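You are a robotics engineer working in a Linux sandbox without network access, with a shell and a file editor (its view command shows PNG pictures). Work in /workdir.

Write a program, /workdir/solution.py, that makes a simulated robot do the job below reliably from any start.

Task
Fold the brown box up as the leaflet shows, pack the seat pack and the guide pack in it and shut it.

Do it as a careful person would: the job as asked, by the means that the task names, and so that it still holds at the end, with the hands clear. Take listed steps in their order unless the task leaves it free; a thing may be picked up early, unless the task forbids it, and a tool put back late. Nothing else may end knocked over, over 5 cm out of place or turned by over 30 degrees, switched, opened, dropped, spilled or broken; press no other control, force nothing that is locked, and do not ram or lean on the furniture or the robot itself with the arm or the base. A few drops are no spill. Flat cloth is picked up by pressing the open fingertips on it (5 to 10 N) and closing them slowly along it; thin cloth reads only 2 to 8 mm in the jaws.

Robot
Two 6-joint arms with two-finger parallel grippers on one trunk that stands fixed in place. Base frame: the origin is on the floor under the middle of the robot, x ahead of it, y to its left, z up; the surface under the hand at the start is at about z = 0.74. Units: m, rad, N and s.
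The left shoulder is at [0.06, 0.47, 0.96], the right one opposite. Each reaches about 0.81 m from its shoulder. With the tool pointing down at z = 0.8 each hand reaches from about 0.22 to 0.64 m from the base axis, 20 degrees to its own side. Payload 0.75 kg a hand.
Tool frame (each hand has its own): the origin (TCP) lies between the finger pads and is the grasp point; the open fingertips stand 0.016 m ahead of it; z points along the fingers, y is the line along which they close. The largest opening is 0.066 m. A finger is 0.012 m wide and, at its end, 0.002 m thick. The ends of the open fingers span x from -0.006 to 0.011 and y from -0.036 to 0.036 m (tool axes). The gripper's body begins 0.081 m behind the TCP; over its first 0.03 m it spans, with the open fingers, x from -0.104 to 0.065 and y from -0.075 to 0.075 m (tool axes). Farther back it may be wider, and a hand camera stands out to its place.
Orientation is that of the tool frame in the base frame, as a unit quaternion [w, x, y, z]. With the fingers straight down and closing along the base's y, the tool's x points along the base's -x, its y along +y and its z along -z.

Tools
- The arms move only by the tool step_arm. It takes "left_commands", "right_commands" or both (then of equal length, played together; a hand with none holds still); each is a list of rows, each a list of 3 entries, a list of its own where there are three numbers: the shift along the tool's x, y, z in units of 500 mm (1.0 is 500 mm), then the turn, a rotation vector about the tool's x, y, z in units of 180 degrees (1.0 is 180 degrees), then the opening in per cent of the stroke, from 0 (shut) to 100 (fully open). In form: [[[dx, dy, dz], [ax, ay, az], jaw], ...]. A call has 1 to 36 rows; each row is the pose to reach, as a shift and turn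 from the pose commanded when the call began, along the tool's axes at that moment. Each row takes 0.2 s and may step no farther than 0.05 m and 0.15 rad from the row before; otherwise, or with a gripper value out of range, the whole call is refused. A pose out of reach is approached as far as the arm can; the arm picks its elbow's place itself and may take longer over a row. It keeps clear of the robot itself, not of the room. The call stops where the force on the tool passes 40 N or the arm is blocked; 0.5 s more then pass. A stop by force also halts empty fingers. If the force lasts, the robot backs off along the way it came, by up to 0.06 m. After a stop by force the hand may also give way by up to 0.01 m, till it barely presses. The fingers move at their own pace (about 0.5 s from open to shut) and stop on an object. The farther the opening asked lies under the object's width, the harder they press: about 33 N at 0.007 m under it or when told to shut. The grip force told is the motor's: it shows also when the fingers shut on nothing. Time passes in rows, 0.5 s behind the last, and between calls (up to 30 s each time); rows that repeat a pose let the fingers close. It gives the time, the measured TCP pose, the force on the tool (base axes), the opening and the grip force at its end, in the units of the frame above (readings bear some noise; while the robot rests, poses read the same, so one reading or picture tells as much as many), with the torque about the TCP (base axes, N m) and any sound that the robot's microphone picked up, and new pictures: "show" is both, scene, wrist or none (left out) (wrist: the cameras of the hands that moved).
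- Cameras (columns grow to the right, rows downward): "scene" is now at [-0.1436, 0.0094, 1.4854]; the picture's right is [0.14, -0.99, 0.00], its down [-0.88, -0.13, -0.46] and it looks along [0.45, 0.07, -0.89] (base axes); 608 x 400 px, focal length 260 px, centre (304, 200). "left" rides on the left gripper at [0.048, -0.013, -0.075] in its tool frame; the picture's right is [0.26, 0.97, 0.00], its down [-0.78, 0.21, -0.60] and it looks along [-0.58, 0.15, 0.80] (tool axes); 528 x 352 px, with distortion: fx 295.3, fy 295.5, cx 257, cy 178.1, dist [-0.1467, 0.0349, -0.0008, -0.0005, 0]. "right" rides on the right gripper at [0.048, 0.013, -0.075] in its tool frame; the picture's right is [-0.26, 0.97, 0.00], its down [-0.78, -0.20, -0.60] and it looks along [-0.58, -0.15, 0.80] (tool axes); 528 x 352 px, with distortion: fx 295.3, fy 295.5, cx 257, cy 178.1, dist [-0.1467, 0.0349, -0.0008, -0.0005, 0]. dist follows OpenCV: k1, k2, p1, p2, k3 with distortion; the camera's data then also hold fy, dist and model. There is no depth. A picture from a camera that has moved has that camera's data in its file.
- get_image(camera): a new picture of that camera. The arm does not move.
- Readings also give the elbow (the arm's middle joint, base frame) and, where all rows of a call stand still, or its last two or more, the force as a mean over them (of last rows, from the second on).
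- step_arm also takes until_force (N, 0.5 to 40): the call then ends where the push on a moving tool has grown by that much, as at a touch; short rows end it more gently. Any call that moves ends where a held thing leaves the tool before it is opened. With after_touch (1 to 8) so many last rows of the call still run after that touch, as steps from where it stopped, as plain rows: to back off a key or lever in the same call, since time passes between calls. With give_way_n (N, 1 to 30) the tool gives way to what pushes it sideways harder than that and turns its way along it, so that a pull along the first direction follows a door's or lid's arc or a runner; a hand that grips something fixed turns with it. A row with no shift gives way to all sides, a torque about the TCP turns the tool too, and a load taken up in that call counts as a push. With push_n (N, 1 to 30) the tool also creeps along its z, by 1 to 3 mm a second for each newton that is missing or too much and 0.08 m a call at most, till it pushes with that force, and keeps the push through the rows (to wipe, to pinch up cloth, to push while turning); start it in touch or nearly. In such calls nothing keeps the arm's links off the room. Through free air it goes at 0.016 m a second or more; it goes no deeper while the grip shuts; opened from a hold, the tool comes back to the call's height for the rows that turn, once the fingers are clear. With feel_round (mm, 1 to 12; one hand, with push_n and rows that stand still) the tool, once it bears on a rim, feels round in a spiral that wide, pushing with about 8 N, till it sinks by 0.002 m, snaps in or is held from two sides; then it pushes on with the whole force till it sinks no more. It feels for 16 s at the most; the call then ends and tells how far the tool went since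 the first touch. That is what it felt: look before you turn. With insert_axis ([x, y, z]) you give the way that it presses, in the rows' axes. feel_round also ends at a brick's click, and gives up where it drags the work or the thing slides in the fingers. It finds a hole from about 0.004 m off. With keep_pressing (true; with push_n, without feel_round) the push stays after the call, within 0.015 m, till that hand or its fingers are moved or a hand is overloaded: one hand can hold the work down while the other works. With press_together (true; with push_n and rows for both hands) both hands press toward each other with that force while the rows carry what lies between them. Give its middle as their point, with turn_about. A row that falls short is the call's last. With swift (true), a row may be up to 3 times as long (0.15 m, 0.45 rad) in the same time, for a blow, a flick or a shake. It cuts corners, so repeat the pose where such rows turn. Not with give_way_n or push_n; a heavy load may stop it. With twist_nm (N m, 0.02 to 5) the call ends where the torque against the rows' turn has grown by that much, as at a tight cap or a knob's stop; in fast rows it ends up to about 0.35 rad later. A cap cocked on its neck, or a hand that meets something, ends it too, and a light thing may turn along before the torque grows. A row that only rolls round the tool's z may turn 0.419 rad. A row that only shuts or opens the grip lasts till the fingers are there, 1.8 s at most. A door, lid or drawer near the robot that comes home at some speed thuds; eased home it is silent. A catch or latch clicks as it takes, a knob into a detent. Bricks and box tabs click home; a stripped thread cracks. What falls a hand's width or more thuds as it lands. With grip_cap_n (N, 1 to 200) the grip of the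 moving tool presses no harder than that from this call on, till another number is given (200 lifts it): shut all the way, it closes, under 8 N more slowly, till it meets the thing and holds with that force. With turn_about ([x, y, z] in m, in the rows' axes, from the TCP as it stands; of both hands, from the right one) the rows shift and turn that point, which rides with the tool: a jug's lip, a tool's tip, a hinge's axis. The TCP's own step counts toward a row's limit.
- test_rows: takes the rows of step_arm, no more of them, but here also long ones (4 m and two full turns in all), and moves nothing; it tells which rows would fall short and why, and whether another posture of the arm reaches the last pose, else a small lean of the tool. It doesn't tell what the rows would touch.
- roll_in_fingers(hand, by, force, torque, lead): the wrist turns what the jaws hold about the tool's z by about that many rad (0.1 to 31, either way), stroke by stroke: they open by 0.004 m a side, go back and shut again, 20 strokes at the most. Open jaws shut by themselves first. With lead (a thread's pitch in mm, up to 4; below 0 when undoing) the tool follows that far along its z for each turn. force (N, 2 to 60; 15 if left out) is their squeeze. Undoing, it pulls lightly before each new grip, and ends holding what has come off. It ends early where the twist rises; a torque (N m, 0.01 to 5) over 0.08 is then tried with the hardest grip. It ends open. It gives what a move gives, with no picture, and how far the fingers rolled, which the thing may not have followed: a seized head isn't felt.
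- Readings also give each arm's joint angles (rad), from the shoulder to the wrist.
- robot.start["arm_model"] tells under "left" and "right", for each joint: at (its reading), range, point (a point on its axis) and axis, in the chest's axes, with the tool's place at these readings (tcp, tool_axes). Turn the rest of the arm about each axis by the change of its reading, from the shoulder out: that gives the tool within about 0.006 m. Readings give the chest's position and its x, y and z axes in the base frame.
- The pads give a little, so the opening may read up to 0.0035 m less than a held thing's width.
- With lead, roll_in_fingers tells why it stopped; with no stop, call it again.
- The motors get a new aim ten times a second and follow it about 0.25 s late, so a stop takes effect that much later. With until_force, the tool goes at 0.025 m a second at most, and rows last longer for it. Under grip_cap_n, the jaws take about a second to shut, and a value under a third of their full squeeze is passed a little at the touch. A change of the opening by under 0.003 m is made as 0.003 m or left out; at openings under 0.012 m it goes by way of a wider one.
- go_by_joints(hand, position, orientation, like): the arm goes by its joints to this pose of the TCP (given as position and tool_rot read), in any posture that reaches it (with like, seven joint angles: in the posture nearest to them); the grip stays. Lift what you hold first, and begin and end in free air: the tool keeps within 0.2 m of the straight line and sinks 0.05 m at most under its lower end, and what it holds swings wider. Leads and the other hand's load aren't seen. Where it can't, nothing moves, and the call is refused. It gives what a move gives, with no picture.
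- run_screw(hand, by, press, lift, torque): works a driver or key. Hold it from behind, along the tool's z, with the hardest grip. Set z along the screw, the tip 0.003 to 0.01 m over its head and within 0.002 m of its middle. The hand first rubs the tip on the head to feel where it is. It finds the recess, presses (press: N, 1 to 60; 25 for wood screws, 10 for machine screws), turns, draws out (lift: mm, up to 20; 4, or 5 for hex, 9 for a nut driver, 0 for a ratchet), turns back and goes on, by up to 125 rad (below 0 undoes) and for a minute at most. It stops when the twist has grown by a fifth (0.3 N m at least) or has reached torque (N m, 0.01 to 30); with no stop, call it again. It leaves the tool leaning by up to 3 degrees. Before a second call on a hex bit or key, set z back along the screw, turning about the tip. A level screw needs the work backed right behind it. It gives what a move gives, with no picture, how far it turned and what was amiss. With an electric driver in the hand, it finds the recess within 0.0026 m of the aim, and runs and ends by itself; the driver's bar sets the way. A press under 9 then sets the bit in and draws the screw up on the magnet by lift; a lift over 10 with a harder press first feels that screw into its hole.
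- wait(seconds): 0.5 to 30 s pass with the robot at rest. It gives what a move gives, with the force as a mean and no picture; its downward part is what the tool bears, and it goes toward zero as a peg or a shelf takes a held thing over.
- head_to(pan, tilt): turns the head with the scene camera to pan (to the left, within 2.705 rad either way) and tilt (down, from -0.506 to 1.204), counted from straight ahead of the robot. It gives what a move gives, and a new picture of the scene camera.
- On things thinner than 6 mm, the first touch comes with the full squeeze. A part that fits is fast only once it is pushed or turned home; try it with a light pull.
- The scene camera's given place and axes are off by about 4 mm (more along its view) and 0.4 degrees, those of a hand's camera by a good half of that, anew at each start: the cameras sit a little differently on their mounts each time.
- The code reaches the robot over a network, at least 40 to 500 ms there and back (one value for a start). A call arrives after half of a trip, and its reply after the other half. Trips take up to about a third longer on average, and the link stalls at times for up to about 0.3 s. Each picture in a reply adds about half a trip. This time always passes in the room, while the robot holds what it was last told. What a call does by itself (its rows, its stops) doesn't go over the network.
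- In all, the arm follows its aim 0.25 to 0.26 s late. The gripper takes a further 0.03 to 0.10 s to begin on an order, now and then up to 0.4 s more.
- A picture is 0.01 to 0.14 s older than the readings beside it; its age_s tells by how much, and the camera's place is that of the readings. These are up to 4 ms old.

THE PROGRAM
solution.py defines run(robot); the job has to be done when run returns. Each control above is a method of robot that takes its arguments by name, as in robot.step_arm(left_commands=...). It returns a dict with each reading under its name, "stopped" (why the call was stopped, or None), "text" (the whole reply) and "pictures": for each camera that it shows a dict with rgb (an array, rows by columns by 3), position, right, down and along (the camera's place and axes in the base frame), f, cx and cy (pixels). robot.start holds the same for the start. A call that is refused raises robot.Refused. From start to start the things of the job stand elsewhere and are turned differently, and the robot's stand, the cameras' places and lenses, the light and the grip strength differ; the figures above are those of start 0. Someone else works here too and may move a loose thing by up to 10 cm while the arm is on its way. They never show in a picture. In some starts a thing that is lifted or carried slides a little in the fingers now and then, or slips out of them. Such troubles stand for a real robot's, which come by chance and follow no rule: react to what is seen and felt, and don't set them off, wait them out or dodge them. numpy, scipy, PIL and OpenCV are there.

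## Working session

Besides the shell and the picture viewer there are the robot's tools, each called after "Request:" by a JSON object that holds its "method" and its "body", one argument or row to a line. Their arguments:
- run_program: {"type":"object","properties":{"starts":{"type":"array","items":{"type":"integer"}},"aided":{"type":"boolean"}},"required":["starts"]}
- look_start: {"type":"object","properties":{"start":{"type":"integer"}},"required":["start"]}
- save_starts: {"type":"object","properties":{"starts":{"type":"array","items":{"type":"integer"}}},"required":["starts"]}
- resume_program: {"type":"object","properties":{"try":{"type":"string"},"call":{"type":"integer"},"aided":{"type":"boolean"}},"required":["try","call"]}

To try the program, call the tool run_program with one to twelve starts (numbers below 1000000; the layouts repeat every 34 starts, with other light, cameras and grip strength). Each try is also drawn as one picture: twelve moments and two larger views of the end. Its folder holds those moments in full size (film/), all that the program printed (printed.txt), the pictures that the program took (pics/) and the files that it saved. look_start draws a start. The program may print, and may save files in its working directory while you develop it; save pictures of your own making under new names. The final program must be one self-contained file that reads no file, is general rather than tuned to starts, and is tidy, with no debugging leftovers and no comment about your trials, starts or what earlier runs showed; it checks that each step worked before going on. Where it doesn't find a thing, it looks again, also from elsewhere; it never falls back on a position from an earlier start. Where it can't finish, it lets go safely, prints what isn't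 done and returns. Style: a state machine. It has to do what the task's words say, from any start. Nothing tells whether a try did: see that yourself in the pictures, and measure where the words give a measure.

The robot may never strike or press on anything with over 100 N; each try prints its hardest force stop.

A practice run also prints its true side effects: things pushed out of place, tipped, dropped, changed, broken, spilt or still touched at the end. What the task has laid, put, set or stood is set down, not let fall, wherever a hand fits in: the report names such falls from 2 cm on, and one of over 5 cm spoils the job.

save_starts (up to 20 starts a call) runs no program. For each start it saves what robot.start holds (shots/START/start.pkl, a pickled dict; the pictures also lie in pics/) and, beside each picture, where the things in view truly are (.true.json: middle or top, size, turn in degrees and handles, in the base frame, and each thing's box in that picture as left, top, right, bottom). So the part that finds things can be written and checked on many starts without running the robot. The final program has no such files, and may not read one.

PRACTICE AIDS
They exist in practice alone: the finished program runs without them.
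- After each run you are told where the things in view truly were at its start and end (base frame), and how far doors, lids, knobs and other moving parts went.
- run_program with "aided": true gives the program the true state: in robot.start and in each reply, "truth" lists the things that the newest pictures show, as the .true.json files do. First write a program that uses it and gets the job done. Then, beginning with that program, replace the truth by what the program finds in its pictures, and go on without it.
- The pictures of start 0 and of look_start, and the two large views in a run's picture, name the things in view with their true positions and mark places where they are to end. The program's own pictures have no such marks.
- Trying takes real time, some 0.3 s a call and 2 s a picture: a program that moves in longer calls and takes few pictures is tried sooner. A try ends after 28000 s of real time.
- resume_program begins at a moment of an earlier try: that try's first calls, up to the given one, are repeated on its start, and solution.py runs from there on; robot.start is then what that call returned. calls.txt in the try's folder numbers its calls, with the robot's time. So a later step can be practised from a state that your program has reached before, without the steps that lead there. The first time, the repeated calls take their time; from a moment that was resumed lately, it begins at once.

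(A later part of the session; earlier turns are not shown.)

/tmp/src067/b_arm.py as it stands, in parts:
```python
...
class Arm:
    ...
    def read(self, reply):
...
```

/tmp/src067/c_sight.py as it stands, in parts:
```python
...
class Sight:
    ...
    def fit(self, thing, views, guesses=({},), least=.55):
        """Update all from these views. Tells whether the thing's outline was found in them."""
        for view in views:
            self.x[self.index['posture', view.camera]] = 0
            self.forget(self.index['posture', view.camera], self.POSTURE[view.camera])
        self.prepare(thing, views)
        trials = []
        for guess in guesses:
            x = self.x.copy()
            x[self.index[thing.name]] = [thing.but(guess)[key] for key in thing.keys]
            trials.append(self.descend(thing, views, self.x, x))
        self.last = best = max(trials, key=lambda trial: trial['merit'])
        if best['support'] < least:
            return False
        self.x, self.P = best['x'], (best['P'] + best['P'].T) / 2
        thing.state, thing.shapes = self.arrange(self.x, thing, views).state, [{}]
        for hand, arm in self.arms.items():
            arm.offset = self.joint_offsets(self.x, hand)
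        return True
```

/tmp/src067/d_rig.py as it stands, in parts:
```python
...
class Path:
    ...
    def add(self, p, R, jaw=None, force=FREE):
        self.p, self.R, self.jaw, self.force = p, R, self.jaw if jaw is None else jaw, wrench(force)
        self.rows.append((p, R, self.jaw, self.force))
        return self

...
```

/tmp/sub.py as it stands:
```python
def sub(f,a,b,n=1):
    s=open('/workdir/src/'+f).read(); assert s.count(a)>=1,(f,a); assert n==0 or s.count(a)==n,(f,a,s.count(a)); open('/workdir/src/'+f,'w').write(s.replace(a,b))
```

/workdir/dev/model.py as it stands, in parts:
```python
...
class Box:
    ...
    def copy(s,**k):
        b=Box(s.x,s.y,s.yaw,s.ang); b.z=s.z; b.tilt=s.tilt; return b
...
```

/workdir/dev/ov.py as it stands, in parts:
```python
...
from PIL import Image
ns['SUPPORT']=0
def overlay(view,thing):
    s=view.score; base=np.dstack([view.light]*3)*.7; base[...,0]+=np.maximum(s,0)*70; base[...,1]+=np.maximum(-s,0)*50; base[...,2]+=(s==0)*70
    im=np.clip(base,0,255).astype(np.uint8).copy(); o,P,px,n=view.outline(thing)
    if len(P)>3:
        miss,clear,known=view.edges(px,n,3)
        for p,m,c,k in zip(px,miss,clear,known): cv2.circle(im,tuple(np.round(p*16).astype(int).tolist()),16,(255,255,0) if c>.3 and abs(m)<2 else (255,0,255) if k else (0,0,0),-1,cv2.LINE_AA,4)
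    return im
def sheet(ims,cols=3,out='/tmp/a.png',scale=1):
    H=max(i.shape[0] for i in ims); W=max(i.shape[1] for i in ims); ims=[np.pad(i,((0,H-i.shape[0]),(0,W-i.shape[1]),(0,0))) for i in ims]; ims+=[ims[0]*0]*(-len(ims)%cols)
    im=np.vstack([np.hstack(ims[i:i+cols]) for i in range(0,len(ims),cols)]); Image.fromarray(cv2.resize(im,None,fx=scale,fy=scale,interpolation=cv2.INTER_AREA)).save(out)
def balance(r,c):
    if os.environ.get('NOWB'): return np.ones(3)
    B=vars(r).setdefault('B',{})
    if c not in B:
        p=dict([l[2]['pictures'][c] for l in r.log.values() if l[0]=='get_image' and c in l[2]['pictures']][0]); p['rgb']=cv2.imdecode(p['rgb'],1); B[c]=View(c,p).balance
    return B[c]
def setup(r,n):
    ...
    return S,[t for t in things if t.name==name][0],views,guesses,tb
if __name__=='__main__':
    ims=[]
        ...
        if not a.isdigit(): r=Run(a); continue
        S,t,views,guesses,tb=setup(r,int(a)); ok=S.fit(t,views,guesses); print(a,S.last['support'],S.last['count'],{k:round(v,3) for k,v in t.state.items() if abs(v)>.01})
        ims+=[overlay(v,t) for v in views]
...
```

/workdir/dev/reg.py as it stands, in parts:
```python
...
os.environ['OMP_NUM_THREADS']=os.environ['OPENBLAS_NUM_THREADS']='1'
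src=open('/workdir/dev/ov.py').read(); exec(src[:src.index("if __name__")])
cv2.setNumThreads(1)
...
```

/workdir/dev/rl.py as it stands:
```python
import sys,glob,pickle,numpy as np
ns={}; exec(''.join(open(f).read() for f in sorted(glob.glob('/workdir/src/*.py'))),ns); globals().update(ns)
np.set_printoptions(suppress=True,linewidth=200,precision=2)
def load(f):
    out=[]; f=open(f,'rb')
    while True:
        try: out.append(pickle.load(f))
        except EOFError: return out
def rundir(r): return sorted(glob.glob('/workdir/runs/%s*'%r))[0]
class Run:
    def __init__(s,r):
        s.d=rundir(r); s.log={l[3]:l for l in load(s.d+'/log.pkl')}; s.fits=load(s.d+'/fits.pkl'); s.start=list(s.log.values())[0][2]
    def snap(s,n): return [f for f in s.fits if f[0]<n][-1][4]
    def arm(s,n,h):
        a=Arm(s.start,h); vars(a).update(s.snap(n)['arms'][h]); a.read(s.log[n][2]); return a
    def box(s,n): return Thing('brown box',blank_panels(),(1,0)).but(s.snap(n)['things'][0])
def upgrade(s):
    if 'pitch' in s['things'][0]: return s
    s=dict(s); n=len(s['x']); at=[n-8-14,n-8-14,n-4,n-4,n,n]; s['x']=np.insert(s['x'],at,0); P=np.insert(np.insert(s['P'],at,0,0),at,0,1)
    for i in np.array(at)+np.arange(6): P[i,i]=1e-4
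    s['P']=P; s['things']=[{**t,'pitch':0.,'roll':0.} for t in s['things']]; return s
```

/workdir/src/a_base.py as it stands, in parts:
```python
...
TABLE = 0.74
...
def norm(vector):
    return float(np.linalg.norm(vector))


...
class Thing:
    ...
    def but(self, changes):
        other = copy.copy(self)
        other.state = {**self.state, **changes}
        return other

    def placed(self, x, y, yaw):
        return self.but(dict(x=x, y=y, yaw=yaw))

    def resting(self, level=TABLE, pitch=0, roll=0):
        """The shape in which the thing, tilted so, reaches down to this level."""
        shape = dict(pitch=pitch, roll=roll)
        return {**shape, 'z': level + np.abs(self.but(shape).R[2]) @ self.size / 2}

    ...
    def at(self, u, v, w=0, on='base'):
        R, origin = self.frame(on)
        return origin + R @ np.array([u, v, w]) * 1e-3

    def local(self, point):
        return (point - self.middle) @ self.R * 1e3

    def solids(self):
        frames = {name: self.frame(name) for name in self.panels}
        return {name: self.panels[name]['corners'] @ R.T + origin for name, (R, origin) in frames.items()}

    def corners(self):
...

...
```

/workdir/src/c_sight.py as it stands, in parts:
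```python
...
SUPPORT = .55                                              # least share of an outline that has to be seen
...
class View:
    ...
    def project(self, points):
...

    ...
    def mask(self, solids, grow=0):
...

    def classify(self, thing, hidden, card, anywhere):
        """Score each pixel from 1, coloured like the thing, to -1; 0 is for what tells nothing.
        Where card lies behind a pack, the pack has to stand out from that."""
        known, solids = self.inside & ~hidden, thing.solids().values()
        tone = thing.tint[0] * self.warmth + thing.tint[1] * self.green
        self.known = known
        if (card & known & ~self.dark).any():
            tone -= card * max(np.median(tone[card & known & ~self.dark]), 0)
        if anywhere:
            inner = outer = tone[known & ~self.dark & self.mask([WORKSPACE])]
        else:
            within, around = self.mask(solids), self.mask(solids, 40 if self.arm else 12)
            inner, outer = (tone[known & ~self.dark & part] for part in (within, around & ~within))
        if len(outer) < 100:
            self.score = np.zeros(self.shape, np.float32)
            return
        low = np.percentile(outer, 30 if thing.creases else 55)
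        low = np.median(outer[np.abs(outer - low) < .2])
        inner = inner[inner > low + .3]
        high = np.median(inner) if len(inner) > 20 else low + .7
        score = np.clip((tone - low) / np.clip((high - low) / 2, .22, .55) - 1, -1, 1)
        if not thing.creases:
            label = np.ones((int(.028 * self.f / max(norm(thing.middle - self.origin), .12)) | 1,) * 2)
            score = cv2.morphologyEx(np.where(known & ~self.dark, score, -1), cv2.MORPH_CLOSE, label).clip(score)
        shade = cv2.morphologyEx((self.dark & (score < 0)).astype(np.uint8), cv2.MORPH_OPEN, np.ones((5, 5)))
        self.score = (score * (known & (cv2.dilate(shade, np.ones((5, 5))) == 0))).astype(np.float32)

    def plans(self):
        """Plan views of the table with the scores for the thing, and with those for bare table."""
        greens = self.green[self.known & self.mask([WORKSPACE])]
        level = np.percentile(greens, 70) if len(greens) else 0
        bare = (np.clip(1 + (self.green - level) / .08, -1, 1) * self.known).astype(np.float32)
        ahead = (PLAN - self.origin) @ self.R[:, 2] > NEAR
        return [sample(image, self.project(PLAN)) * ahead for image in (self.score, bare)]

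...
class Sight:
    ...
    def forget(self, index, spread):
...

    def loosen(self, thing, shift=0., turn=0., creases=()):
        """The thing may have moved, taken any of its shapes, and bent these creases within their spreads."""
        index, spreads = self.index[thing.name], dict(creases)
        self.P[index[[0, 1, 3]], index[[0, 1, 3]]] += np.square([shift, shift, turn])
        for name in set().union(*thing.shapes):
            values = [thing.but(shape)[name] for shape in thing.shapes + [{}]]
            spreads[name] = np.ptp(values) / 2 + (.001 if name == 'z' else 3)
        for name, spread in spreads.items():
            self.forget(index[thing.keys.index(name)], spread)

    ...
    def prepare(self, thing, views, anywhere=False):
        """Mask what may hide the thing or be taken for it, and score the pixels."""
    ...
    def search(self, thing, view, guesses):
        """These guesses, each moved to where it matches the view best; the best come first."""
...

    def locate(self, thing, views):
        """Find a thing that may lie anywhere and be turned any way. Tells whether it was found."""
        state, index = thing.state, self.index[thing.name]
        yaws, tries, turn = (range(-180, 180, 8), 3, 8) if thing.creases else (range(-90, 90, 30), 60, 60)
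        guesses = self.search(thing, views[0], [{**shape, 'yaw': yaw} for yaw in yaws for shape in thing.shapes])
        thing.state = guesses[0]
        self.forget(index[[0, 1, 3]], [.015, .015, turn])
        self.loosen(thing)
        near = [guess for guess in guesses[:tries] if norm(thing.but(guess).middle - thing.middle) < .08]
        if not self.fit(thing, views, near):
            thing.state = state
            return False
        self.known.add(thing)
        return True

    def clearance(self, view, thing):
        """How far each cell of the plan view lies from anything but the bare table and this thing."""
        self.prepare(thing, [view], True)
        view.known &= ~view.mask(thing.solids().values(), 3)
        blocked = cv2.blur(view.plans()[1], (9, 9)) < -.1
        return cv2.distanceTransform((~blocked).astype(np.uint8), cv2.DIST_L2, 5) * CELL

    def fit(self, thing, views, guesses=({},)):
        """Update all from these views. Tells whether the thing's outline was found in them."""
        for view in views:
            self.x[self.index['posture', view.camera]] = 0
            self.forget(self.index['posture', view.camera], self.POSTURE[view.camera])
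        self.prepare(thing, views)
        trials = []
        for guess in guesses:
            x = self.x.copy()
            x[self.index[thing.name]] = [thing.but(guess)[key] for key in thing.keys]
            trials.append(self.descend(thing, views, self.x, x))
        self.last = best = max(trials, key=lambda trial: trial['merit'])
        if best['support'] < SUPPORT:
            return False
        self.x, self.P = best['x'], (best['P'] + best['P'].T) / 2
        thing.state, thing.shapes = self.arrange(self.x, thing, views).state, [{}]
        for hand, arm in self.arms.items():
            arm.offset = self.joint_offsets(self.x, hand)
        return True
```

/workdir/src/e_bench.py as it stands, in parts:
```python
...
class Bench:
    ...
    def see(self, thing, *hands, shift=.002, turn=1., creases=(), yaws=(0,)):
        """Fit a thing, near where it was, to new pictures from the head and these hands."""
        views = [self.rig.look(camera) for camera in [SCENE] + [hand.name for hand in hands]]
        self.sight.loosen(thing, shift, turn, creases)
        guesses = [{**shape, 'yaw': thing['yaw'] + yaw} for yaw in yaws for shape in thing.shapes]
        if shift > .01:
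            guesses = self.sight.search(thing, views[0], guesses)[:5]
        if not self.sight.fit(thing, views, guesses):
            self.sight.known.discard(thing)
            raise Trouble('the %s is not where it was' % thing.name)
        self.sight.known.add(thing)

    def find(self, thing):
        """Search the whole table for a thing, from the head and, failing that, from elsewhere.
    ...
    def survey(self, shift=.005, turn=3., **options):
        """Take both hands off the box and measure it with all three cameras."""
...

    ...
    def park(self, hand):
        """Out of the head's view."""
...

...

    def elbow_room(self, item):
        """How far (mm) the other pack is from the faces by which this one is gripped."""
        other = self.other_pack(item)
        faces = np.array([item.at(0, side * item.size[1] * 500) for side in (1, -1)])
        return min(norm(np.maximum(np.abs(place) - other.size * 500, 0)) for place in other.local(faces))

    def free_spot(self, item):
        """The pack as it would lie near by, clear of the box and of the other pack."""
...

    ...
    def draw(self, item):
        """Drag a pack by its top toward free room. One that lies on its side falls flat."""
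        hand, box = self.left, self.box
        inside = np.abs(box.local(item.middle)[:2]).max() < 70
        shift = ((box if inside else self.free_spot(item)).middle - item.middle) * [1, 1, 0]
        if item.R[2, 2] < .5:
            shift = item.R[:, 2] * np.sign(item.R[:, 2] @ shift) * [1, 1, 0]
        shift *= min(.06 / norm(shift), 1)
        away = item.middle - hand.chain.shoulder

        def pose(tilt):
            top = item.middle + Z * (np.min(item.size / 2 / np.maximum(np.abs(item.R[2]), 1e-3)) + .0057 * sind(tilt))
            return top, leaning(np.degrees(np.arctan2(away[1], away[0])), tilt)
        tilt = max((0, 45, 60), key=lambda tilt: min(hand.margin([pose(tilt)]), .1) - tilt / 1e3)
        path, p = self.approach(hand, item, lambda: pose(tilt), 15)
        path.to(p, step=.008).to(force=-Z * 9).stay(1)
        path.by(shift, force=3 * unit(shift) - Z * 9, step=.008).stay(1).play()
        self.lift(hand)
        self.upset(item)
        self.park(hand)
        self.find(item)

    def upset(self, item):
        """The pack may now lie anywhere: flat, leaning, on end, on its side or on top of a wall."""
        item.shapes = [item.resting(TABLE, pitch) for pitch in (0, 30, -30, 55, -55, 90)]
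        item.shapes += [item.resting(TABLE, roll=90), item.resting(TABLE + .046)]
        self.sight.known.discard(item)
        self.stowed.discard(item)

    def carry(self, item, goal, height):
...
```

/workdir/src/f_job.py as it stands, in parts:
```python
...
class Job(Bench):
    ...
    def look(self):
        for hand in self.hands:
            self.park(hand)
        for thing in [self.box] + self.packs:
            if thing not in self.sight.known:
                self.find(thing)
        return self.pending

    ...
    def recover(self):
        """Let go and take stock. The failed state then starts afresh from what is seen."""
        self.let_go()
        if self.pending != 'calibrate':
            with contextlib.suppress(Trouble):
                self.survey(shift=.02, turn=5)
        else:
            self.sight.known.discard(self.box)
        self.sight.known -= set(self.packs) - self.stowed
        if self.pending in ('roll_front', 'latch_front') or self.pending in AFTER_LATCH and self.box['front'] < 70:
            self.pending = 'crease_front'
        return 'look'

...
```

Request:
{"method": "resume_program", "body": {
  "try": "067_start7",
  "call": 336,
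  "aided": true
}}

```text
start 7: the program ran to its end; ended at 1383 s after 429 calls; force stops 0; side effects: set guides was dropped, not set down; picture: runs/069_start7/film.png
truly, at the start (base frame, m): brown box middle [0.513, -0.122, 0.741], turned -169.0 degrees; seat pack middle [0.326, 0.078, 0.752], turned -121.0 degrees; brown box inside top [0.514, -0.124, 0.743], turned -169.0 degrees; guide pack middle [0.504, 0.136, 0.75], turned 63.0 degrees; brown box right side middle [0.412, -0.142, 0.741], turned to 0.0 degrees (shut 90.0, open 0.0); brown box right front ear middle [0.394, -0.048, 0.741], turned to -0.0 degrees (shut 90.0, open 0.0); brown box right back ear middle [0.429, -0.233, 0.741], turned to 0.0 degrees (shut 90.0, open 0.0); brown box front wall middle [0.496, -0.031, 0.741], turned to -0.0 degrees (shut 90.0, open 0.0); brown box wall top middle [0.491, -0.006, 0.741], turned to -0.0 degrees (shut 90.0, open 0.0); brown box inner wall middle [0.487, 0.018, 0.741], turned to 0.0 degrees (shut 90.0, open 0.0); brown box back wall middle [0.531, -0.214, 0.741], turned to -0.0 degrees (shut 90.0, open 0.0); brown box right lid wing middle [0.456, -0.321, 0.741], turned to 0.0 degrees (shut 90.0, open 0.0); brown box lid middle [0.547, -0.301, 0.741], turned to 0.0 degrees (shut 90.0, open 0.0); brown box left side middle [0.615, -0.103, 0.741], turned to 0.0 degrees (shut 90.0, open 0.0); brown box left front ear middle [0.597, -0.01, 0.741], turned to -0.0 degrees (shut 90.0, open 0.0); brown box left back ear middle [0.632, -0.194, 0.741], turned to 0.0 degrees (shut 90.0, open 0.0)
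truly, at the end (base frame, m): brown box middle [0.322, 0.009, 0.741], turned -178.0 degrees; seat pack middle [0.29, 0.004, 0.755], turned -89.0 degrees; brown box inside top [0.322, 0.007, 0.743], turned -178.0 degrees; guide pack middle [0.379, 0.013, 0.753], turned -88.0 degrees; brown box lid flap middle [0.33, -0.218, 0.831], turned to 79.0 degrees (shut 90.0, open 0.0); brown box lid middle [0.328, -0.162, 0.787], turned to -0.5 degrees (shut 90.0, open 0.0); brown box left lid wing middle [0.406, -0.155, 0.803], turned to 86.0 degrees (shut 90.0, open 0.0); brown box right lid wing middle [0.25, -0.161, 0.803], turned to 85.7 degrees (shut 90.0, open 0.0); brown box wall top middle [0.32, 0.078, 0.785], turned to 89.2 degrees (shut 90.0, open 0.0); brown box back wall middle [0.325, -0.082, 0.751], turned to 24.8 degrees (shut 90.0, open 0.0); brown box front wall middle [0.32, 0.081, 0.763], turned to 89.3 degrees (shut 90.0, open 0.0); brown box left front ear middle [0.374, 0.079, 0.763], turned to 89.5 degrees (shut 90.0, open 0.0); brown box inner wall middle [0.32, 0.074, 0.763], turned to 89.8 degrees (shut 90.0, open 0.0); brown box left back ear middle [0.382, -0.058, 0.763], turned to 86.8 degrees (shut 90.0, open 0.0); brown box right back ear middle [0.267, -0.062, 0.763], turned to 86.6 degrees (shut 90.0, open 0.0); brown box left side middle [0.404, 0.012, 0.763], turned to 89.5 degrees (shut 90.0, open 0.0)
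truly, parts that move: brown box right side turns from 90 (shut) to 0 (open) degrees: 0 at the start, 0 to 89.3 on the way, 89.3 at the end; brown box right front ear turns from 90 (shut) to 0 (open) degrees: -0 at the start, -0 to 90 on the way, 89.5 at the end; brown box right back ear turns from 90 (shut) to 0 (open) degrees: 0 at the start, 0 to 86.6 on the way, 86.6 at the end; brown box front wall turns from 90 (shut) to 0 (open) degrees: -0 at the start, -0 to 90.6 on the way, 89.3 at the end; brown box wall top turns from 90 (shut) to 0 (open) degrees: -0 at the start, -0 to 89.9 on the way, 89.2 at the end; brown box inner wall turns from 90 (shut) to 0 (open) degrees: 0 at the start, 0 to 89.8 on the way, 89.8 at the end; brown box back wall turns from 90 (shut) to 0 (open) degrees: -0 at the start, -0 to 25.6 on the way, 24.8 at the end; brown box right lid wing turns from 90 (shut) to 0 (open) degrees: 0 at the start, 0 to 85.7 on the way, 85.7 at the end
```

```bash
cd /workdir; cat > dev/pk.sh <<'EOF'
#!/bin/bash
cd /workdir; d=$(ls -d runs/*/ | tail -1); echo $d; grep -E "DROP|Error|line [0-9]|^[a-zN_ ]+:|^ v .*(seat|guide)|FAIL|draw|set_aside|## end" $d/out.txt | sed -E 's/ F\[[^]]*\]//; s/moved\[[^]]*\] //' | grep -v "^ v [0-9]* pack [a-z ]* s ok" | cut -c1-150 | head -${1:-70}; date
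EOF
chmod +x dev/pk.sh; dev/pk.sh
```

```text
runs/069_start7/
 v 343 grip.approach seat  sl ok 0.93/86 s1 err[2.4 -1.5 0.0] p-0 r0 tilt 0 z 752/752 |  
DROP seat 85 [-37. 103.  32.] {'yaw': -89.0, 'tilt': 39}
pack: the left hand reads a width of 65.6 mm
 v 358 look.find seat  sl ok 0.99/76 s1 err[1.8 -1.0 -0.6] p-40 r1 tilt 39 z 773/774 |  
 v 359 look.find guide s ok 1.00/49 s0 err[1.8 -2.8 -4.1] p-0 r-0 tilt 0 z 750/750 |  
 v 365 grip.approach seat  sl ok 0.96/71 s0 err[2.6 -0.6 -0.6] p-40 r1 tilt 39 z 772/774 |  
 v 369 set_aside.carry brown sl ok 0.97/304 s0 err[1.5 -1.9 -1.0] side- 85/89 fe+ 85/0 fe- 85/90 |  
 v 373 pack.set_aside seat  sl ok 1.00/75 s5 err[2.5 -1.3 -0.5] p0 r-0 tilt 0 z 752/752 |  
 v 376 grip.approach seat  sl ok 0.94/87 s1 err[2.6 -1.5 -0.5] p-0 r-0 tilt 0 z 752/752 |  
DROP seat 60 [-34. 110.  11.] {'yaw': -89.0, 'tilt': 0}
pack: the left hand reads a width of 65.6 mm
 v 391 look.find seat  sl ok 0.93/89 s10 err[1.2 0.3 1.7] p4 r1 tilt 0 z 753/752 |  
 v 392 look.find guide s ok 1.00/49 s0 err[1.3 -2.7 -2.4] p-0 r-0 tilt 0 z 750/750 |  
 v 398 grip.approach seat  sl ok 0.79/68 s1 err[3.2 0.5 1.7] p4 r2 tilt 0 z 751/752 |  
DROP seat 35 [-29. 100.  35.] {'yaw': -88.0, 'tilt': 43}
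pack: the left hand reads a width of 65.8 mm
 v 413 look.find seat  sl ok 0.96/81 s4 err[1.3 -1.7 -1.1] p-44 r-1 tilt 43 z 776/776 |  
 v 414 look.find guide s ok 1.00/50 s0 err[1.6 -2.9 -2.3] p0 r-0 tilt 0 z 750/750 |  
 v 420 grip.approach seat  sl ok 0.95/82 s1 err[2.1 -1.6 -0.8] p-44 r0 tilt 43 z 775/776 |  
 v 424 set_aside.carry brown sl ok 0.98/362 s1 err[1.1 -1.7 -0.9] side- 86/89 fe+ 84/0 fe- 85/90 |  
 v 428 pack.set_aside seat  sl ok 0.96/52 s2 err[2.6 -1.8 0.3] p-0 r-0 tilt 0 z 752/752 |  
 v 431 grip.approach seat  sl ok 0.93/85 s0 err[2.9 -1.5 0.2] p-0 r-0 tilt 0 z 752/752 |  
 v 440 pack seat  sl ok 0.94/93 s0 err[2.2 -1.1 -0.1] p-0 r-0 tilt 0 z 755/755 |  
 v 446 grip.approach guide sl ok 0.96/81 s2 err[1.1 -3.1 -0.6] p-0 r-0 tilt 0 z 751/750 |  
DROP guide 85 [ 89. 156.   9.] {'yaw': 92.0, 'tilt': 0}
pack: the left hand reads a width of 65.6 mm
 v 461 look.find guide sl ok 1.00/100 s20 err[-5.3 -3.1 -1.2] p-2 r2 tilt 0 z 759/750 |  
 v 467 grip.approach guide sl ok 0.95/77 s10 err[-0.6 -3.1 -1.8] p-4 r4 tilt 0 z 754/750 |  
DROP guide 65 [ 85. 143.   9.] {'yaw': 92.0, 'tilt': 0}
pack: the left hand reads a width of 66.0 mm
 v 482 look.find guide sl ok 0.94/100 s13 err[-3.7 -3.1 -1.3] p-1 r2 tilt 0 z 756/750 |  
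 v 488 grip.approach guide sl ok 0.96/77 s5 err[-0.4 -3.1 -1.4] p-2 r4 tilt 0 z 753/750 |  
DROP guide 40 [ 70. 106.   9.] {'yaw': 91.0, 'tilt': 0}
pack: the left hand reads a width of 66.0 mm
 v 503 look.find guide sl ok 0.88/95 s7 err[-2.1 0.2 2.6] p5 r4 tilt 0 z 755/750 |  
 v 509 grip.approach guide sl ok 0.86/74 s4 err[0.6 -1.0 -0.1] p2 r3 tilt 0 z 751/750 | fe+ 90 
DROP guide 0 [55.  5. 12.] {'yaw': -89.0, 'tilt': 180}
pack: the left hand reads a width of 66.0 mm
 v 524 look.find guide sl ok 0.59/98 s13 err[-4.0 -1.3 -22.6] p22 r-55 tilt 180 z 761/753 |  
  m 528 draw.approach l[48.6 5.8 73.6] e[-2 2 -5] w10.0  
 v 530 draw.approach guide sl ok 0.64/67 s1 err[-4.6 -1.0 -21.5] p22 r-54 tilt 180 z 761/753 |  
  m 531 carry.draw l[-5.5 4.2 21.1] e[-6 4 -17] w10.0 box[322 9 2]  
  m 532 draw.lift l[-7.3 3.9 89.8] e[-2 -0 -1] w10.0  
 v 536 draw.find guide sl FAIL 0.00/15 s0 err[141.0 -617.0 28.0] p-30 r0 tilt 180 z 764/753 |  
 v 539 draw.find guide sl ok 0.63/75 s8 err[-109.8 -210.2 -1.9] p-29 r99 tilt 180 z 802/753 |  
  m 539 draw.approach l[-31.0 320.0 199.1] e[82 504 80] w66.0  
pack: the left hand cannot reach [0.27 0.2  0.88]
 v 546 look.find guide s FAIL 0.00/48 s0 err[341.0 195.0 58.0] p-29 r99 tilt 180 z 802/753 |  
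 v 548 look.find guide s FAIL 0.00/48 s0 err[449.0 299.0 58.0] p-29 r99 tilt 180 z 802/753 |  
 v 550 look.find guide s FAIL 0.00/48 s0 err[457.0 115.0 58.0] p-29 r99 tilt 180 z 802/753 |  
 v 553 look.find guide l FAIL 0.00/42 s0 err[17.0 135.0 58.0] p-29 r99 tilt 180 z 802/753 |  
 v 555 look.find guide r FAIL 0.26/35 s6 err[29.0 -61.0 -32.0] p-29 r99 tilt 180 z 802/753 |  
look: the guide pack is not to be seen
 v 561 look.find guide s FAIL 0.00/48 s0 err[445.0 303.0 58.0] p-29 r99 tilt 180 z 802/753 |  
 v 563 look.find guide s FAIL 0.00/48 s0 err[441.0 291.0 58.0] p-29 r99 tilt 180 z 802/753 |  
 v 565 look.find guide s FAIL 0.00/48 s0 err[353.0 279.0 58.0] p-29 r99 tilt 180 z 802/753 |  
 v 568 look.find guide l FAIL 0.00/43 s0 err[17.0 135.0 58.0] p-29 r99 tilt 180 z 802/753 |  
 v 570 look.find guide r FAIL 0.28/36 s6 err[29.0 -61.0 -32.0] p-29 r99 tilt 180 z 802/753 |  
look: the guide pack is not to be seen
 v 576 look.find guide s FAIL 0.00/48 s0 err[377.0 179.0 58.0] p-29 r99 tilt 180 z 802/753 |  
 v 578 look.find guide s FAIL 0.00/48 s0 err[445.0 -553.0 58.0] p-29 r99 tilt 180 z 802/753 |  
 v 580 look.find guide s FAIL 0.00/48 s0 err[341.0 283.0 58.0] p-29 r99 tilt 180 z 802/753 |  
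 v 583 look.find guide l FAIL 0.00/43 s0 err[17.0 139.0 58.0] p-29 r99 tilt 180 z 802/753 |  
 v 585 look.find guide r FAIL 0.32/31 s8 err[33.0 -57.0 -32.0] p-29 r99 tilt 180 z 802/753 |  
look: the guide pack is not to be seen
 v 591 look.find guide s FAIL 0.00/48 s0 err[453.0 123.0 58.0] p-29 r99 tilt 180 z 802/753 |  
 v 593 look.find guide s FAIL 0.00/48 s0 err[453.0 311.0 58.0] p-29 r99 tilt 180 z 802/753 |  
 v 595 look.find guide s FAIL 0.00/48 s0 err[445.0 291.0 58.0] p-29 r99 tilt 180 z 802/753 |  
 v 598 look.find guide l FAIL 0.00/43 s0 err[17.0 143.0 58.0] p-29 r99 tilt 180 z 802/753 |  
 v 600 look.find guide r FAIL 0.00/48 s0 err[33.0 -37.0 -2.0] p-29 r99 tilt 180 z 802/753 |  
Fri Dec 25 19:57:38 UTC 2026
```

```bash
cd /workdir; cat > /tmp/v.py <<'EOF'
src=open('/workdir/dev/ov.py').read(); exec(src[:src.index("if __name__")])
r=Run('069_start7'); ims=[]
n=524; S,t,views,g,tb=setup(r,n); S.fit(t,views,g)
for i,v in enumerate(views):
    p=cv2.imdecode(r.log[n-1+i][2]['pictures'][v.camera]['rgb'],1); c=v.project(t.middle).astype(int); k=(4,2)[i]; h,w=160//k,200//k; rim=(0,24)[i]
    p=np.pad(p,((rim,rim),(rim,rim),(0,0)))
    for im in (p,overlay(v,t)):
        im=np.pad(im,((100,100),(100,100),(0,0))); ims.append(cv2.resize(im[c[1]-h+100:c[1]+h+100,c[0]-w+100:c[0]+w+100],None,fx=k,fy=k,interpolation=cv2.INTER_CUBIC))
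sheet(ims,2)
EOF
python3 /tmp/v.py
```

```text
(no output)
```

View /tmp/a.png

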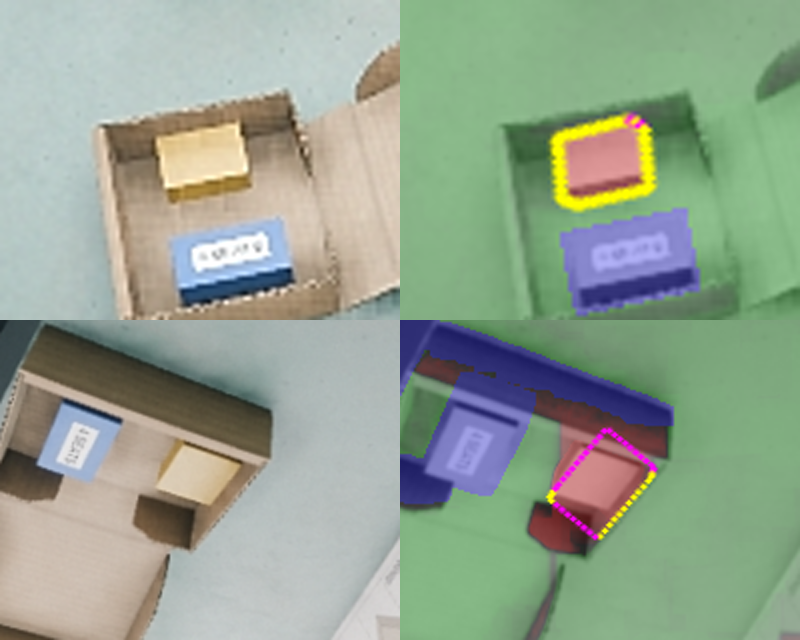

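```bash
cd /workdir; cat > /tmp/v.py <<'EOF'
src=open('/workdir/dev/ov.py').read(); exec(src[:src.index("if __name__")])
def show(r,n):
    S,t,views,g,tb=setup(r,n); S.prepare(t,views); box,seat,guide=S.things
    if 'start7' in r.d and n==524: guide.state.update(box.placed(*box.at(55,5)[:2],box['yaw']+90).state); guide.state.update(z=.753,pitch=0,roll=0)
    for v in views:
        card=v.mask(box.solids().values())&v.inside&~v.mask([guide.corners(),seat.corners()],4)&v.known; tone=2*v.warmth+3*v.green; pk=v.mask([guide.corners()])&v.known&(tone>.6)
        E=[30,60,90,120,150,180,210,256]
        f=lambda m:' '.join('%5.2f'%np.median(tone[m&(v.light>a)&(v.light<=b)]) if (m&(v.light>a)&(v.light<=b)).sum()>8 else '  -  ' for a,b in zip(E,E[1:]))
        print(r.d[-7:],v.camera[0],'card',f(card),'| pack',f(pk),'| dark<%.0f'%(.45*np.percentile(v.light[v.inside],85)))
show(Run('069_start7'),524)
for s in (1,3,4,5,6,9,13,15):
    r=Run('067_start%d'%s); show(r,[f[0] for f in r.fits if f[1]=='guide pack'][-1])
EOF
python3 /tmp/v.py
```

```text
_start7 s card   -    0.84  0.86  1.01  0.87  0.85   -   | pack   -     -    2.50  2.11  1.50  1.98  1.80 | dark<92
_start7 l card  0.64  0.89  0.71  0.71  0.68  0.61   -   | pack   -    1.02  1.10  1.42  1.23  1.10   -   | dark<80
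_start1 s card   -    0.99  1.11  0.97  0.86  0.81   -   | pack   -    2.03  1.96  1.20  1.70  1.10   -   | dark<86
_start1 l card  0.65  1.01  1.07  0.93  0.85  0.72  0.37 | pack   -    1.17  1.29  1.33  2.01  1.49  1.17 | dark<86
_start3 s card   -    1.04  1.12  0.98  0.83   -     -   | pack   -    2.48  2.11  1.31  1.71  1.09   -   | dark<79
_start3 l card  0.49  0.92  1.01  1.00  0.94  0.84   -   | pack  1.18  1.42  1.51  1.61  1.87  1.90  1.10 | dark<88
_start4 s card   -    1.14  1.15  1.10  0.95  0.89   -   | pack   -    2.85  2.28  1.55  1.60  1.41  0.75 | dark<90
_start4 l card  0.54  0.92  1.18  1.04  0.99  0.91  0.92 | pack   -     -    1.40  1.44  1.42  1.96  1.67 | dark<96
_start5 s card   -    0.78  0.86  0.82  0.79   -     -   | pack   -    1.65  1.91  1.25  1.71  1.06   -   | dark<83
_start5 l card  0.59  0.85  0.85  0.81  0.75  0.73   -   | pack  1.12  1.29  1.31  1.47  1.77  1.58  0.72 | dark<86
_start6 s card  0.70  0.87  0.94  0.93   -     -     -   | pack  1.53  2.38  1.73  1.96  0.80   -     -   | dark<81
_start6 l card  0.70  0.98  0.99  0.92  0.81  0.74   -   | pack   -    0.97  1.17  1.27  1.14  1.72  0.83 | dark<85
_start9 s card   -    0.90  1.04  0.98  0.94   -     -   | pack   -     -    1.78  1.51  1.90  1.36  0.77 | dark<88
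_start9 l card  0.74  0.99  0.94  0.88  0.69  0.63   -   | pack  1.19  1.41  1.38  1.08  1.35  1.54  0.66 | dark<81
start13 s card  0.72  0.84  0.98  0.98   -     -     -   | pack  1.92  1.49  2.34  1.70  0.76   -     -   | dark<81
start13 l card  0.81  1.02  0.90  0.75  0.62   -     -   | pack  0.86  1.06  1.16  1.75  1.30   -     -   | dark<74
start15 s card  0.78  0.97  1.15  1.13  1.20  1.20   -   | pack   -    2.62  1.75  1.81  2.44  2.15  1.28 | dark<90
start15 l card  0.73  0.94  0.88  0.82  0.75  0.44   -   | pack  1.69  1.67  1.66  2.07  1.74  0.75   -   | dark<73
```

```bash
cd /workdir; cat > /tmp/e.py <<'EOF'
exec(open('/workdir/dev/sub.py').read())
f='c_sight.py'
sub(f,'''        if (card & known & ~self.dark).any():
            tone -= card * max(np.median(tone[card & known & ~self.dark]), 0)
''','''        if (card & known).sum() > 100:
            tone -= card * self.card_tone(tone[card & known], self.light[card & known])
''')
sub(f,'''    def plans(self):''','''    def card_tone(self, tones, lights):
        """The tone that card has at each pixel's brightness. It is richer in the shade."""
        parts = np.array_split(np.argsort(lights), 8)[:-1]
        tones = np.maximum.accumulate([np.percentile(tones[part], 60) for part in parts[::-1]])[::-1]
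        return np.interp(self.light, [np.median(lights[part]) for part in parts], np.maximum(tones, 0))

    def plans(self):''')
s=open('src/'+f).read()
a,b=s.index("    def locate(self"),s.index("    def clearance(")
s=s[:a]+'''    def locate(self, thing, views):
        """Find a thing that may lie anywhere and be turned any way. Tells whether it was found.
        A pack is taken to lie flat unless another of its shapes fits clearly better."""
        if thing.creases:
            return self.seek(thing, views, thing.shapes, range(-180, 180, 8), 3, 8, SUPPORT)
        choices = [thing.shapes[:1], thing.shapes][:len(thing.shapes)]
        return any(self.seek(thing, views, shapes, range(-90, 90, 30), 24, 60, least)
                   for least in (.85, .7, SUPPORT) for shapes in choices)

    def seek(self, thing, views, shapes, yaws, tries, turn, least):
        """Fit a thing from the best few places at which these shapes match the first view."""
        before = thing.state, thing.shapes, self.P.copy()
        guesses = self.search(thing, views[0], [{**shape, 'yaw': yaw} for yaw in yaws for shape in shapes])
        thing.state, thing.shapes = guesses[0], shapes
        self.forget(self.index[thing.name][:6], [.015, .015, .001, turn, .01, .01])
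        self.loosen(thing)
        near = [guess for guess in guesses[:tries] if norm(thing.but(guess).middle - thing.middle) < .08]
        if self.fit(thing, views, near, least):
            self.known.add(thing)
            return True
        thing.state, thing.shapes, self.P = before
        return False

'''+s[b:]
open('src/'+f,'w').write(s)
sub(f,"def fit(self, thing, views, guesses=({},)):","def fit(self, thing, views, guesses=({},), least=SUPPORT):")
sub(f,"if best['support'] < SUPPORT:","if best['support'] < least:")
sub(f,'''            values = [thing.but(shape)[name] for shape in thing.shapes + [{}]]
            spreads[name] = np.ptp(values) / 2 + (.001 if name == 'z' else 3)
''','''            values = [thing.but(shape)[name] for shape in thing.shapes + [{}]]
            spreads[name] = np.ptp(values) / 2 + (3 if name in thing.creases else .002)
''')
f='e_bench.py'
sub(f,'''        self.upset(item)
        self.park(hand)
        self.find(item)
''','''        self.upset(item)
        self.survey(shift=.02, turn=5)
        self.find(item)
''')
sub(f,'''        if not self.sight.fit(thing, views, guesses):
''','''        if not self.sight.fit(thing, views, guesses, SUPPORT if thing is self.box or self.in_box(thing) else .7):
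''')
sub(f,'''        inside = np.abs(box.local(item.middle)[:2]).max() < 70
        shift = ((box if inside else self.free_spot(item)).middle - item.middle) * [1, 1, 0]
''','''        shift = ((box if self.in_box(item) else self.free_spot(item)).middle - item.middle) * [1, 1, 0]
''')
sub(f,'''    def elbow_room(''','''    def in_box(self, item):
        return np.abs(self.box.local(item.middle)[:2]).max() < 70

    def elbow_room(''')
sub(f,'''        item.shapes += [item.resting(TABLE, roll=90), item.resting(TABLE + .046)]
        self.sight.known.discard(item)
        self.stowed.discard(item)
''','''        item.shapes += [item.resting(TABLE, roll=90), item.resting(TABLE + .046)]
        self.sight.known.discard(item)
''')
sub(f,'''        self.upset(item)
        origin =''','''        self.upset(item)
        self.stowed.discard(item)
        origin =''')
f='f_job.py'
sub(f,'''        for thing in [self.box] + self.packs:
            if thing not in self.sight.known:
''','''        for thing in [self.box] + self.packs * (self.pending != 'shut'):
            if thing not in self.sight.known:
''')
sub(f,'''        self.sight.known -= set(self.packs) - self.stowed
''','''        if self.pending in ('clear_table', 'pack'):
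            for item in self.packs:
                self.upset(item)
''')
sub(f,"        for thing in [self.box] + self.packs * (self.pending != 'shut'):","        for thing in [self.box] + self.packs:")
for g in ('dev/ov.py','dev/reg.py'):
    s=open(g).read().replace("S.fit(t,views,guesses)","S.fit(t,views,guesses,0)").replace("\nns['SUPPORT']=0",""); open(g,'w').write(s)
EOF
python3 /tmp/e.py; cat > /tmp/v.py <<'EOF'
src=open('/workdir/dev/ov.py').read(); exec(src[:src.index("if __name__")])
import time
def upset(item): item.shapes=[item.resting(TABLE,p) for p in (0,30,-30,55,-55,90)]+[item.resting(TABLE,roll=90),item.resting(TABLE+.046)]
r=Run('069_start7'); ims=[]
for n in (358,391,413,440,461,482,503,524):
    S,t,views,g,tb=setup(r,n); upset(t); S.known.discard(t); t0=time.time(); ok=S.locate(t,views)
    T=[q for k in range(n-3,n+1) for q in r.log[k][2].get('truth',[]) if q['name']==t.name][-1]
    print(n,t.name,ok,round(S.last['support'],2),((t.middle-T['centre'])*1e3).round(),[round(t[k]) for k in ('yaw','pitch','roll')],T['yaw'],T['tilt'],round(time.time()-t0,1))
for i,v in enumerate(views):
    c=v.project(t.middle).astype(int); k=(4,2)[i]; h,w=160//k,200//k
    im=np.pad(overlay(v,t),((100,100),(100,100),(0,0))); ims.append(cv2.resize(im[c[1]-h+100:c[1]+h+100,c[0]-w+100:c[0]+w+100],None,fx=k,fy=k,interpolation=cv2.INTER_CUBIC))
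sheet(ims,2)
EOF
python3 /tmp/v.py;  ONLY=pack python3 dev/reg.py /tmp/r.pkl 067 | cut -c1-100
```

```text
358 seat pack True 1.0 [ 2. -1. -1.] [-90, -40, 2] -89.0 39 1.0
391 seat pack True 0.89 [ 2. -0. -0.] [-88, 0, 0] -89.0 0 0.2
413 seat pack True 0.96 [ 2. -2. -1.] [-89, -44, 0] -88.0 43 0.9
440 seat pack False 0.0 [ 3. -1.  0.] [91, 0, 0] -89.0 0 2.7
461 guide pack True 1.0 [ 1. -2.  1.] [-89, 0, 0] 92.0 0 0.2
482 guide pack True 1.0 [-0. -2.  2.] [-89, 0, 0] 92.0 0 0.2
503 guide pack True 0.92 [ 1. -1.  1.] [-89, 0, 0] 91.0 0 0.2
524 guide pack True 0.78 [-0. -3.  1.] [-89, 0, 0] -89.0 180 1.1
067_start1  seat [0.91 0.94 0.94] guide [0.82 0.95 0.96]
067_start11  seat [0.94 0.95 0.96] guide [0.93 0.94 0.96]
067_start13  seat [0.85 0.91 0.95] guide [0.86 0.94 0.98]
067_start14  seat [0.93 0.96 1.  ] guide [0.   0.96 0.96]
067_start15  seat [0.96 0.96 1.  ] guide [0.86 0.96 0.97]
067_start3  seat [0.96 0.98 1.  ] guide [0.96 0.98 0.98]
067_start4  seat [0.91 0.99 1.  ] guide [0.93 0.98 1.  ]
067_start5  seat [0.04 0.55 0.95] guide [0.95 0.96 0.97]
067_start6  seat [0.94 0.96 0.96] guide [0.93 0.97 0.98]
067_start7  seat [0.93 0.94 0.94] guide [0.93 0.94 0.94]
067_start8  seat [0.92 0.93 0.95] guide [0.88 0.96 0.98]
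067_start9  seat [0.91 0.93 0.98] guide [0.96 0.97 0.98]
```

View /tmp/a.png

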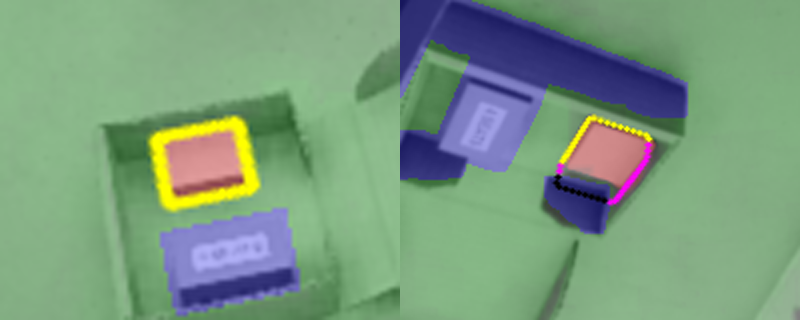

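```bash
cd /workdir; cat > /tmp/e.py <<'EOF'
exec(open('/workdir/dev/sub.py').read())
f='c_sight.py'
sub(f,"        self.known = known\n","        self.known, self.card = known, card\n")
sub(f,'''        bare = (np.clip(1 + (self.green - level) / .08, -1, 1) * self.known).astype(np.float32)
''','''        bare = (np.clip(1 + (self.green - level) / .08 + 9 * self.card, -1, 1) * self.known).astype(np.float32)
''')
sub(f,"and with those for bare table.","and with those for bare table or card.")
EOF
python3 /tmp/e.py; cat > /tmp/v.py <<'EOF'
src=open('/workdir/dev/ov.py').read(); exec(src[:src.index("if __name__")])
def upset(item): item.shapes=[item.resting(TABLE,p) for p in (0,30,-30,55,-55,90)]+[item.resting(TABLE,roll=90),item.resting(TABLE+.046)]
def test(r,n,k,drop):
    S,t,views,g,tb=setup(r,n); t=S.things[k]; old=t.middle; upset(t); S.known.discard(t)
    for d in drop: S.known.discard(S.things[d])
    ok=S.locate(t,views); return '%d %.2f %s %d %d'%(ok,S.last['support'],((t.middle-old)*1e3).round(),t['pitch'],t['roll'])
print(test(Run('069_start7'),440,1,[]))
for run in ['067_start%d'%s for s in (1,3,4,5,6,7,8,9,11,13,15)]+['066_start%d'%s for s in (2,20,23)]:
    r=Run(run); n=[f[0] for f in r.fits if f[1]=='guide pack'][-1]; n=[f[0] for f in r.fits if f[0]>n][0]
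    print(run,'seat',test(r,n,1,[2]),'| guide',test(r,n,2,[]))
EOF
python3 /tmp/v.py
```

```text
1 0.93 [-0. -0. -1.] 0 0
067_start1 seat 1 0.94 [ 2. -1. -1.] 0 0 | guide 1 0.79 [ 0.  3. -2.] 0 0
067_start3 seat 1 0.99 [-1.  0. -1.] 0 0 | guide 1 1.00 [-0. -0. -1.] 0 0
067_start4 seat 1 0.97 [ 2. -0. -1.] 0 0 | guide 1 0.96 [416. 176.  36.] -13 -19
067_start5 seat 1 0.99 [ 1. -1. -1.] 0 0 | guide 1 0.97 [ 1.  0. -1.] 0 0
067_start6 seat 1 1.00 [ 2. -0. -1.] 0 0 | guide 1 0.94 [-0.  2.  0.] 0 0
067_start7 seat 1 1.00 [ 1. -0. -1.] 0 0 | guide 1 0.98 [-0.  0. -1.] 0 0
067_start8 seat 1 0.98 [ 2. -0. -1.] 0 0 | guide 1 0.98 [-1. -0. -1.] 0 0
067_start9 seat 1 0.95 [ 0. -0. -1.] 0 0 | guide 1 0.98 [0. 1. 0.] 0 0
067_start11 seat 1 0.91 [ 1. -0. -1.] 0 0 | guide 1 0.95 [ 1. -0. -1.] 0 0
067_start13 seat 1 0.84 [ 2. -0. -1.] 0 0 | guide 1 0.84 [ 3.  2. -0.] 0 0
067_start15 seat 1 0.88 [-0. -0. -1.] 0 0 | guide 1 1.00 [-2.  1.  4.] -8 0
066_start2 seat 1 0.95 [ 3. -0. -1.] 0 0 | guide 1 0.97 [ 0.  3. -1.] 0 0
066_start20 seat 1 1.00 [ 1. -0. -1.] 0 0 | guide 1 0.90 [ 0. -0. -2.] 0 0
066_start23 seat 1 0.93 [ 2.  0. -1.] 0 0 | guide 1 0.94 [-3.  2. -0.] 0 0
```

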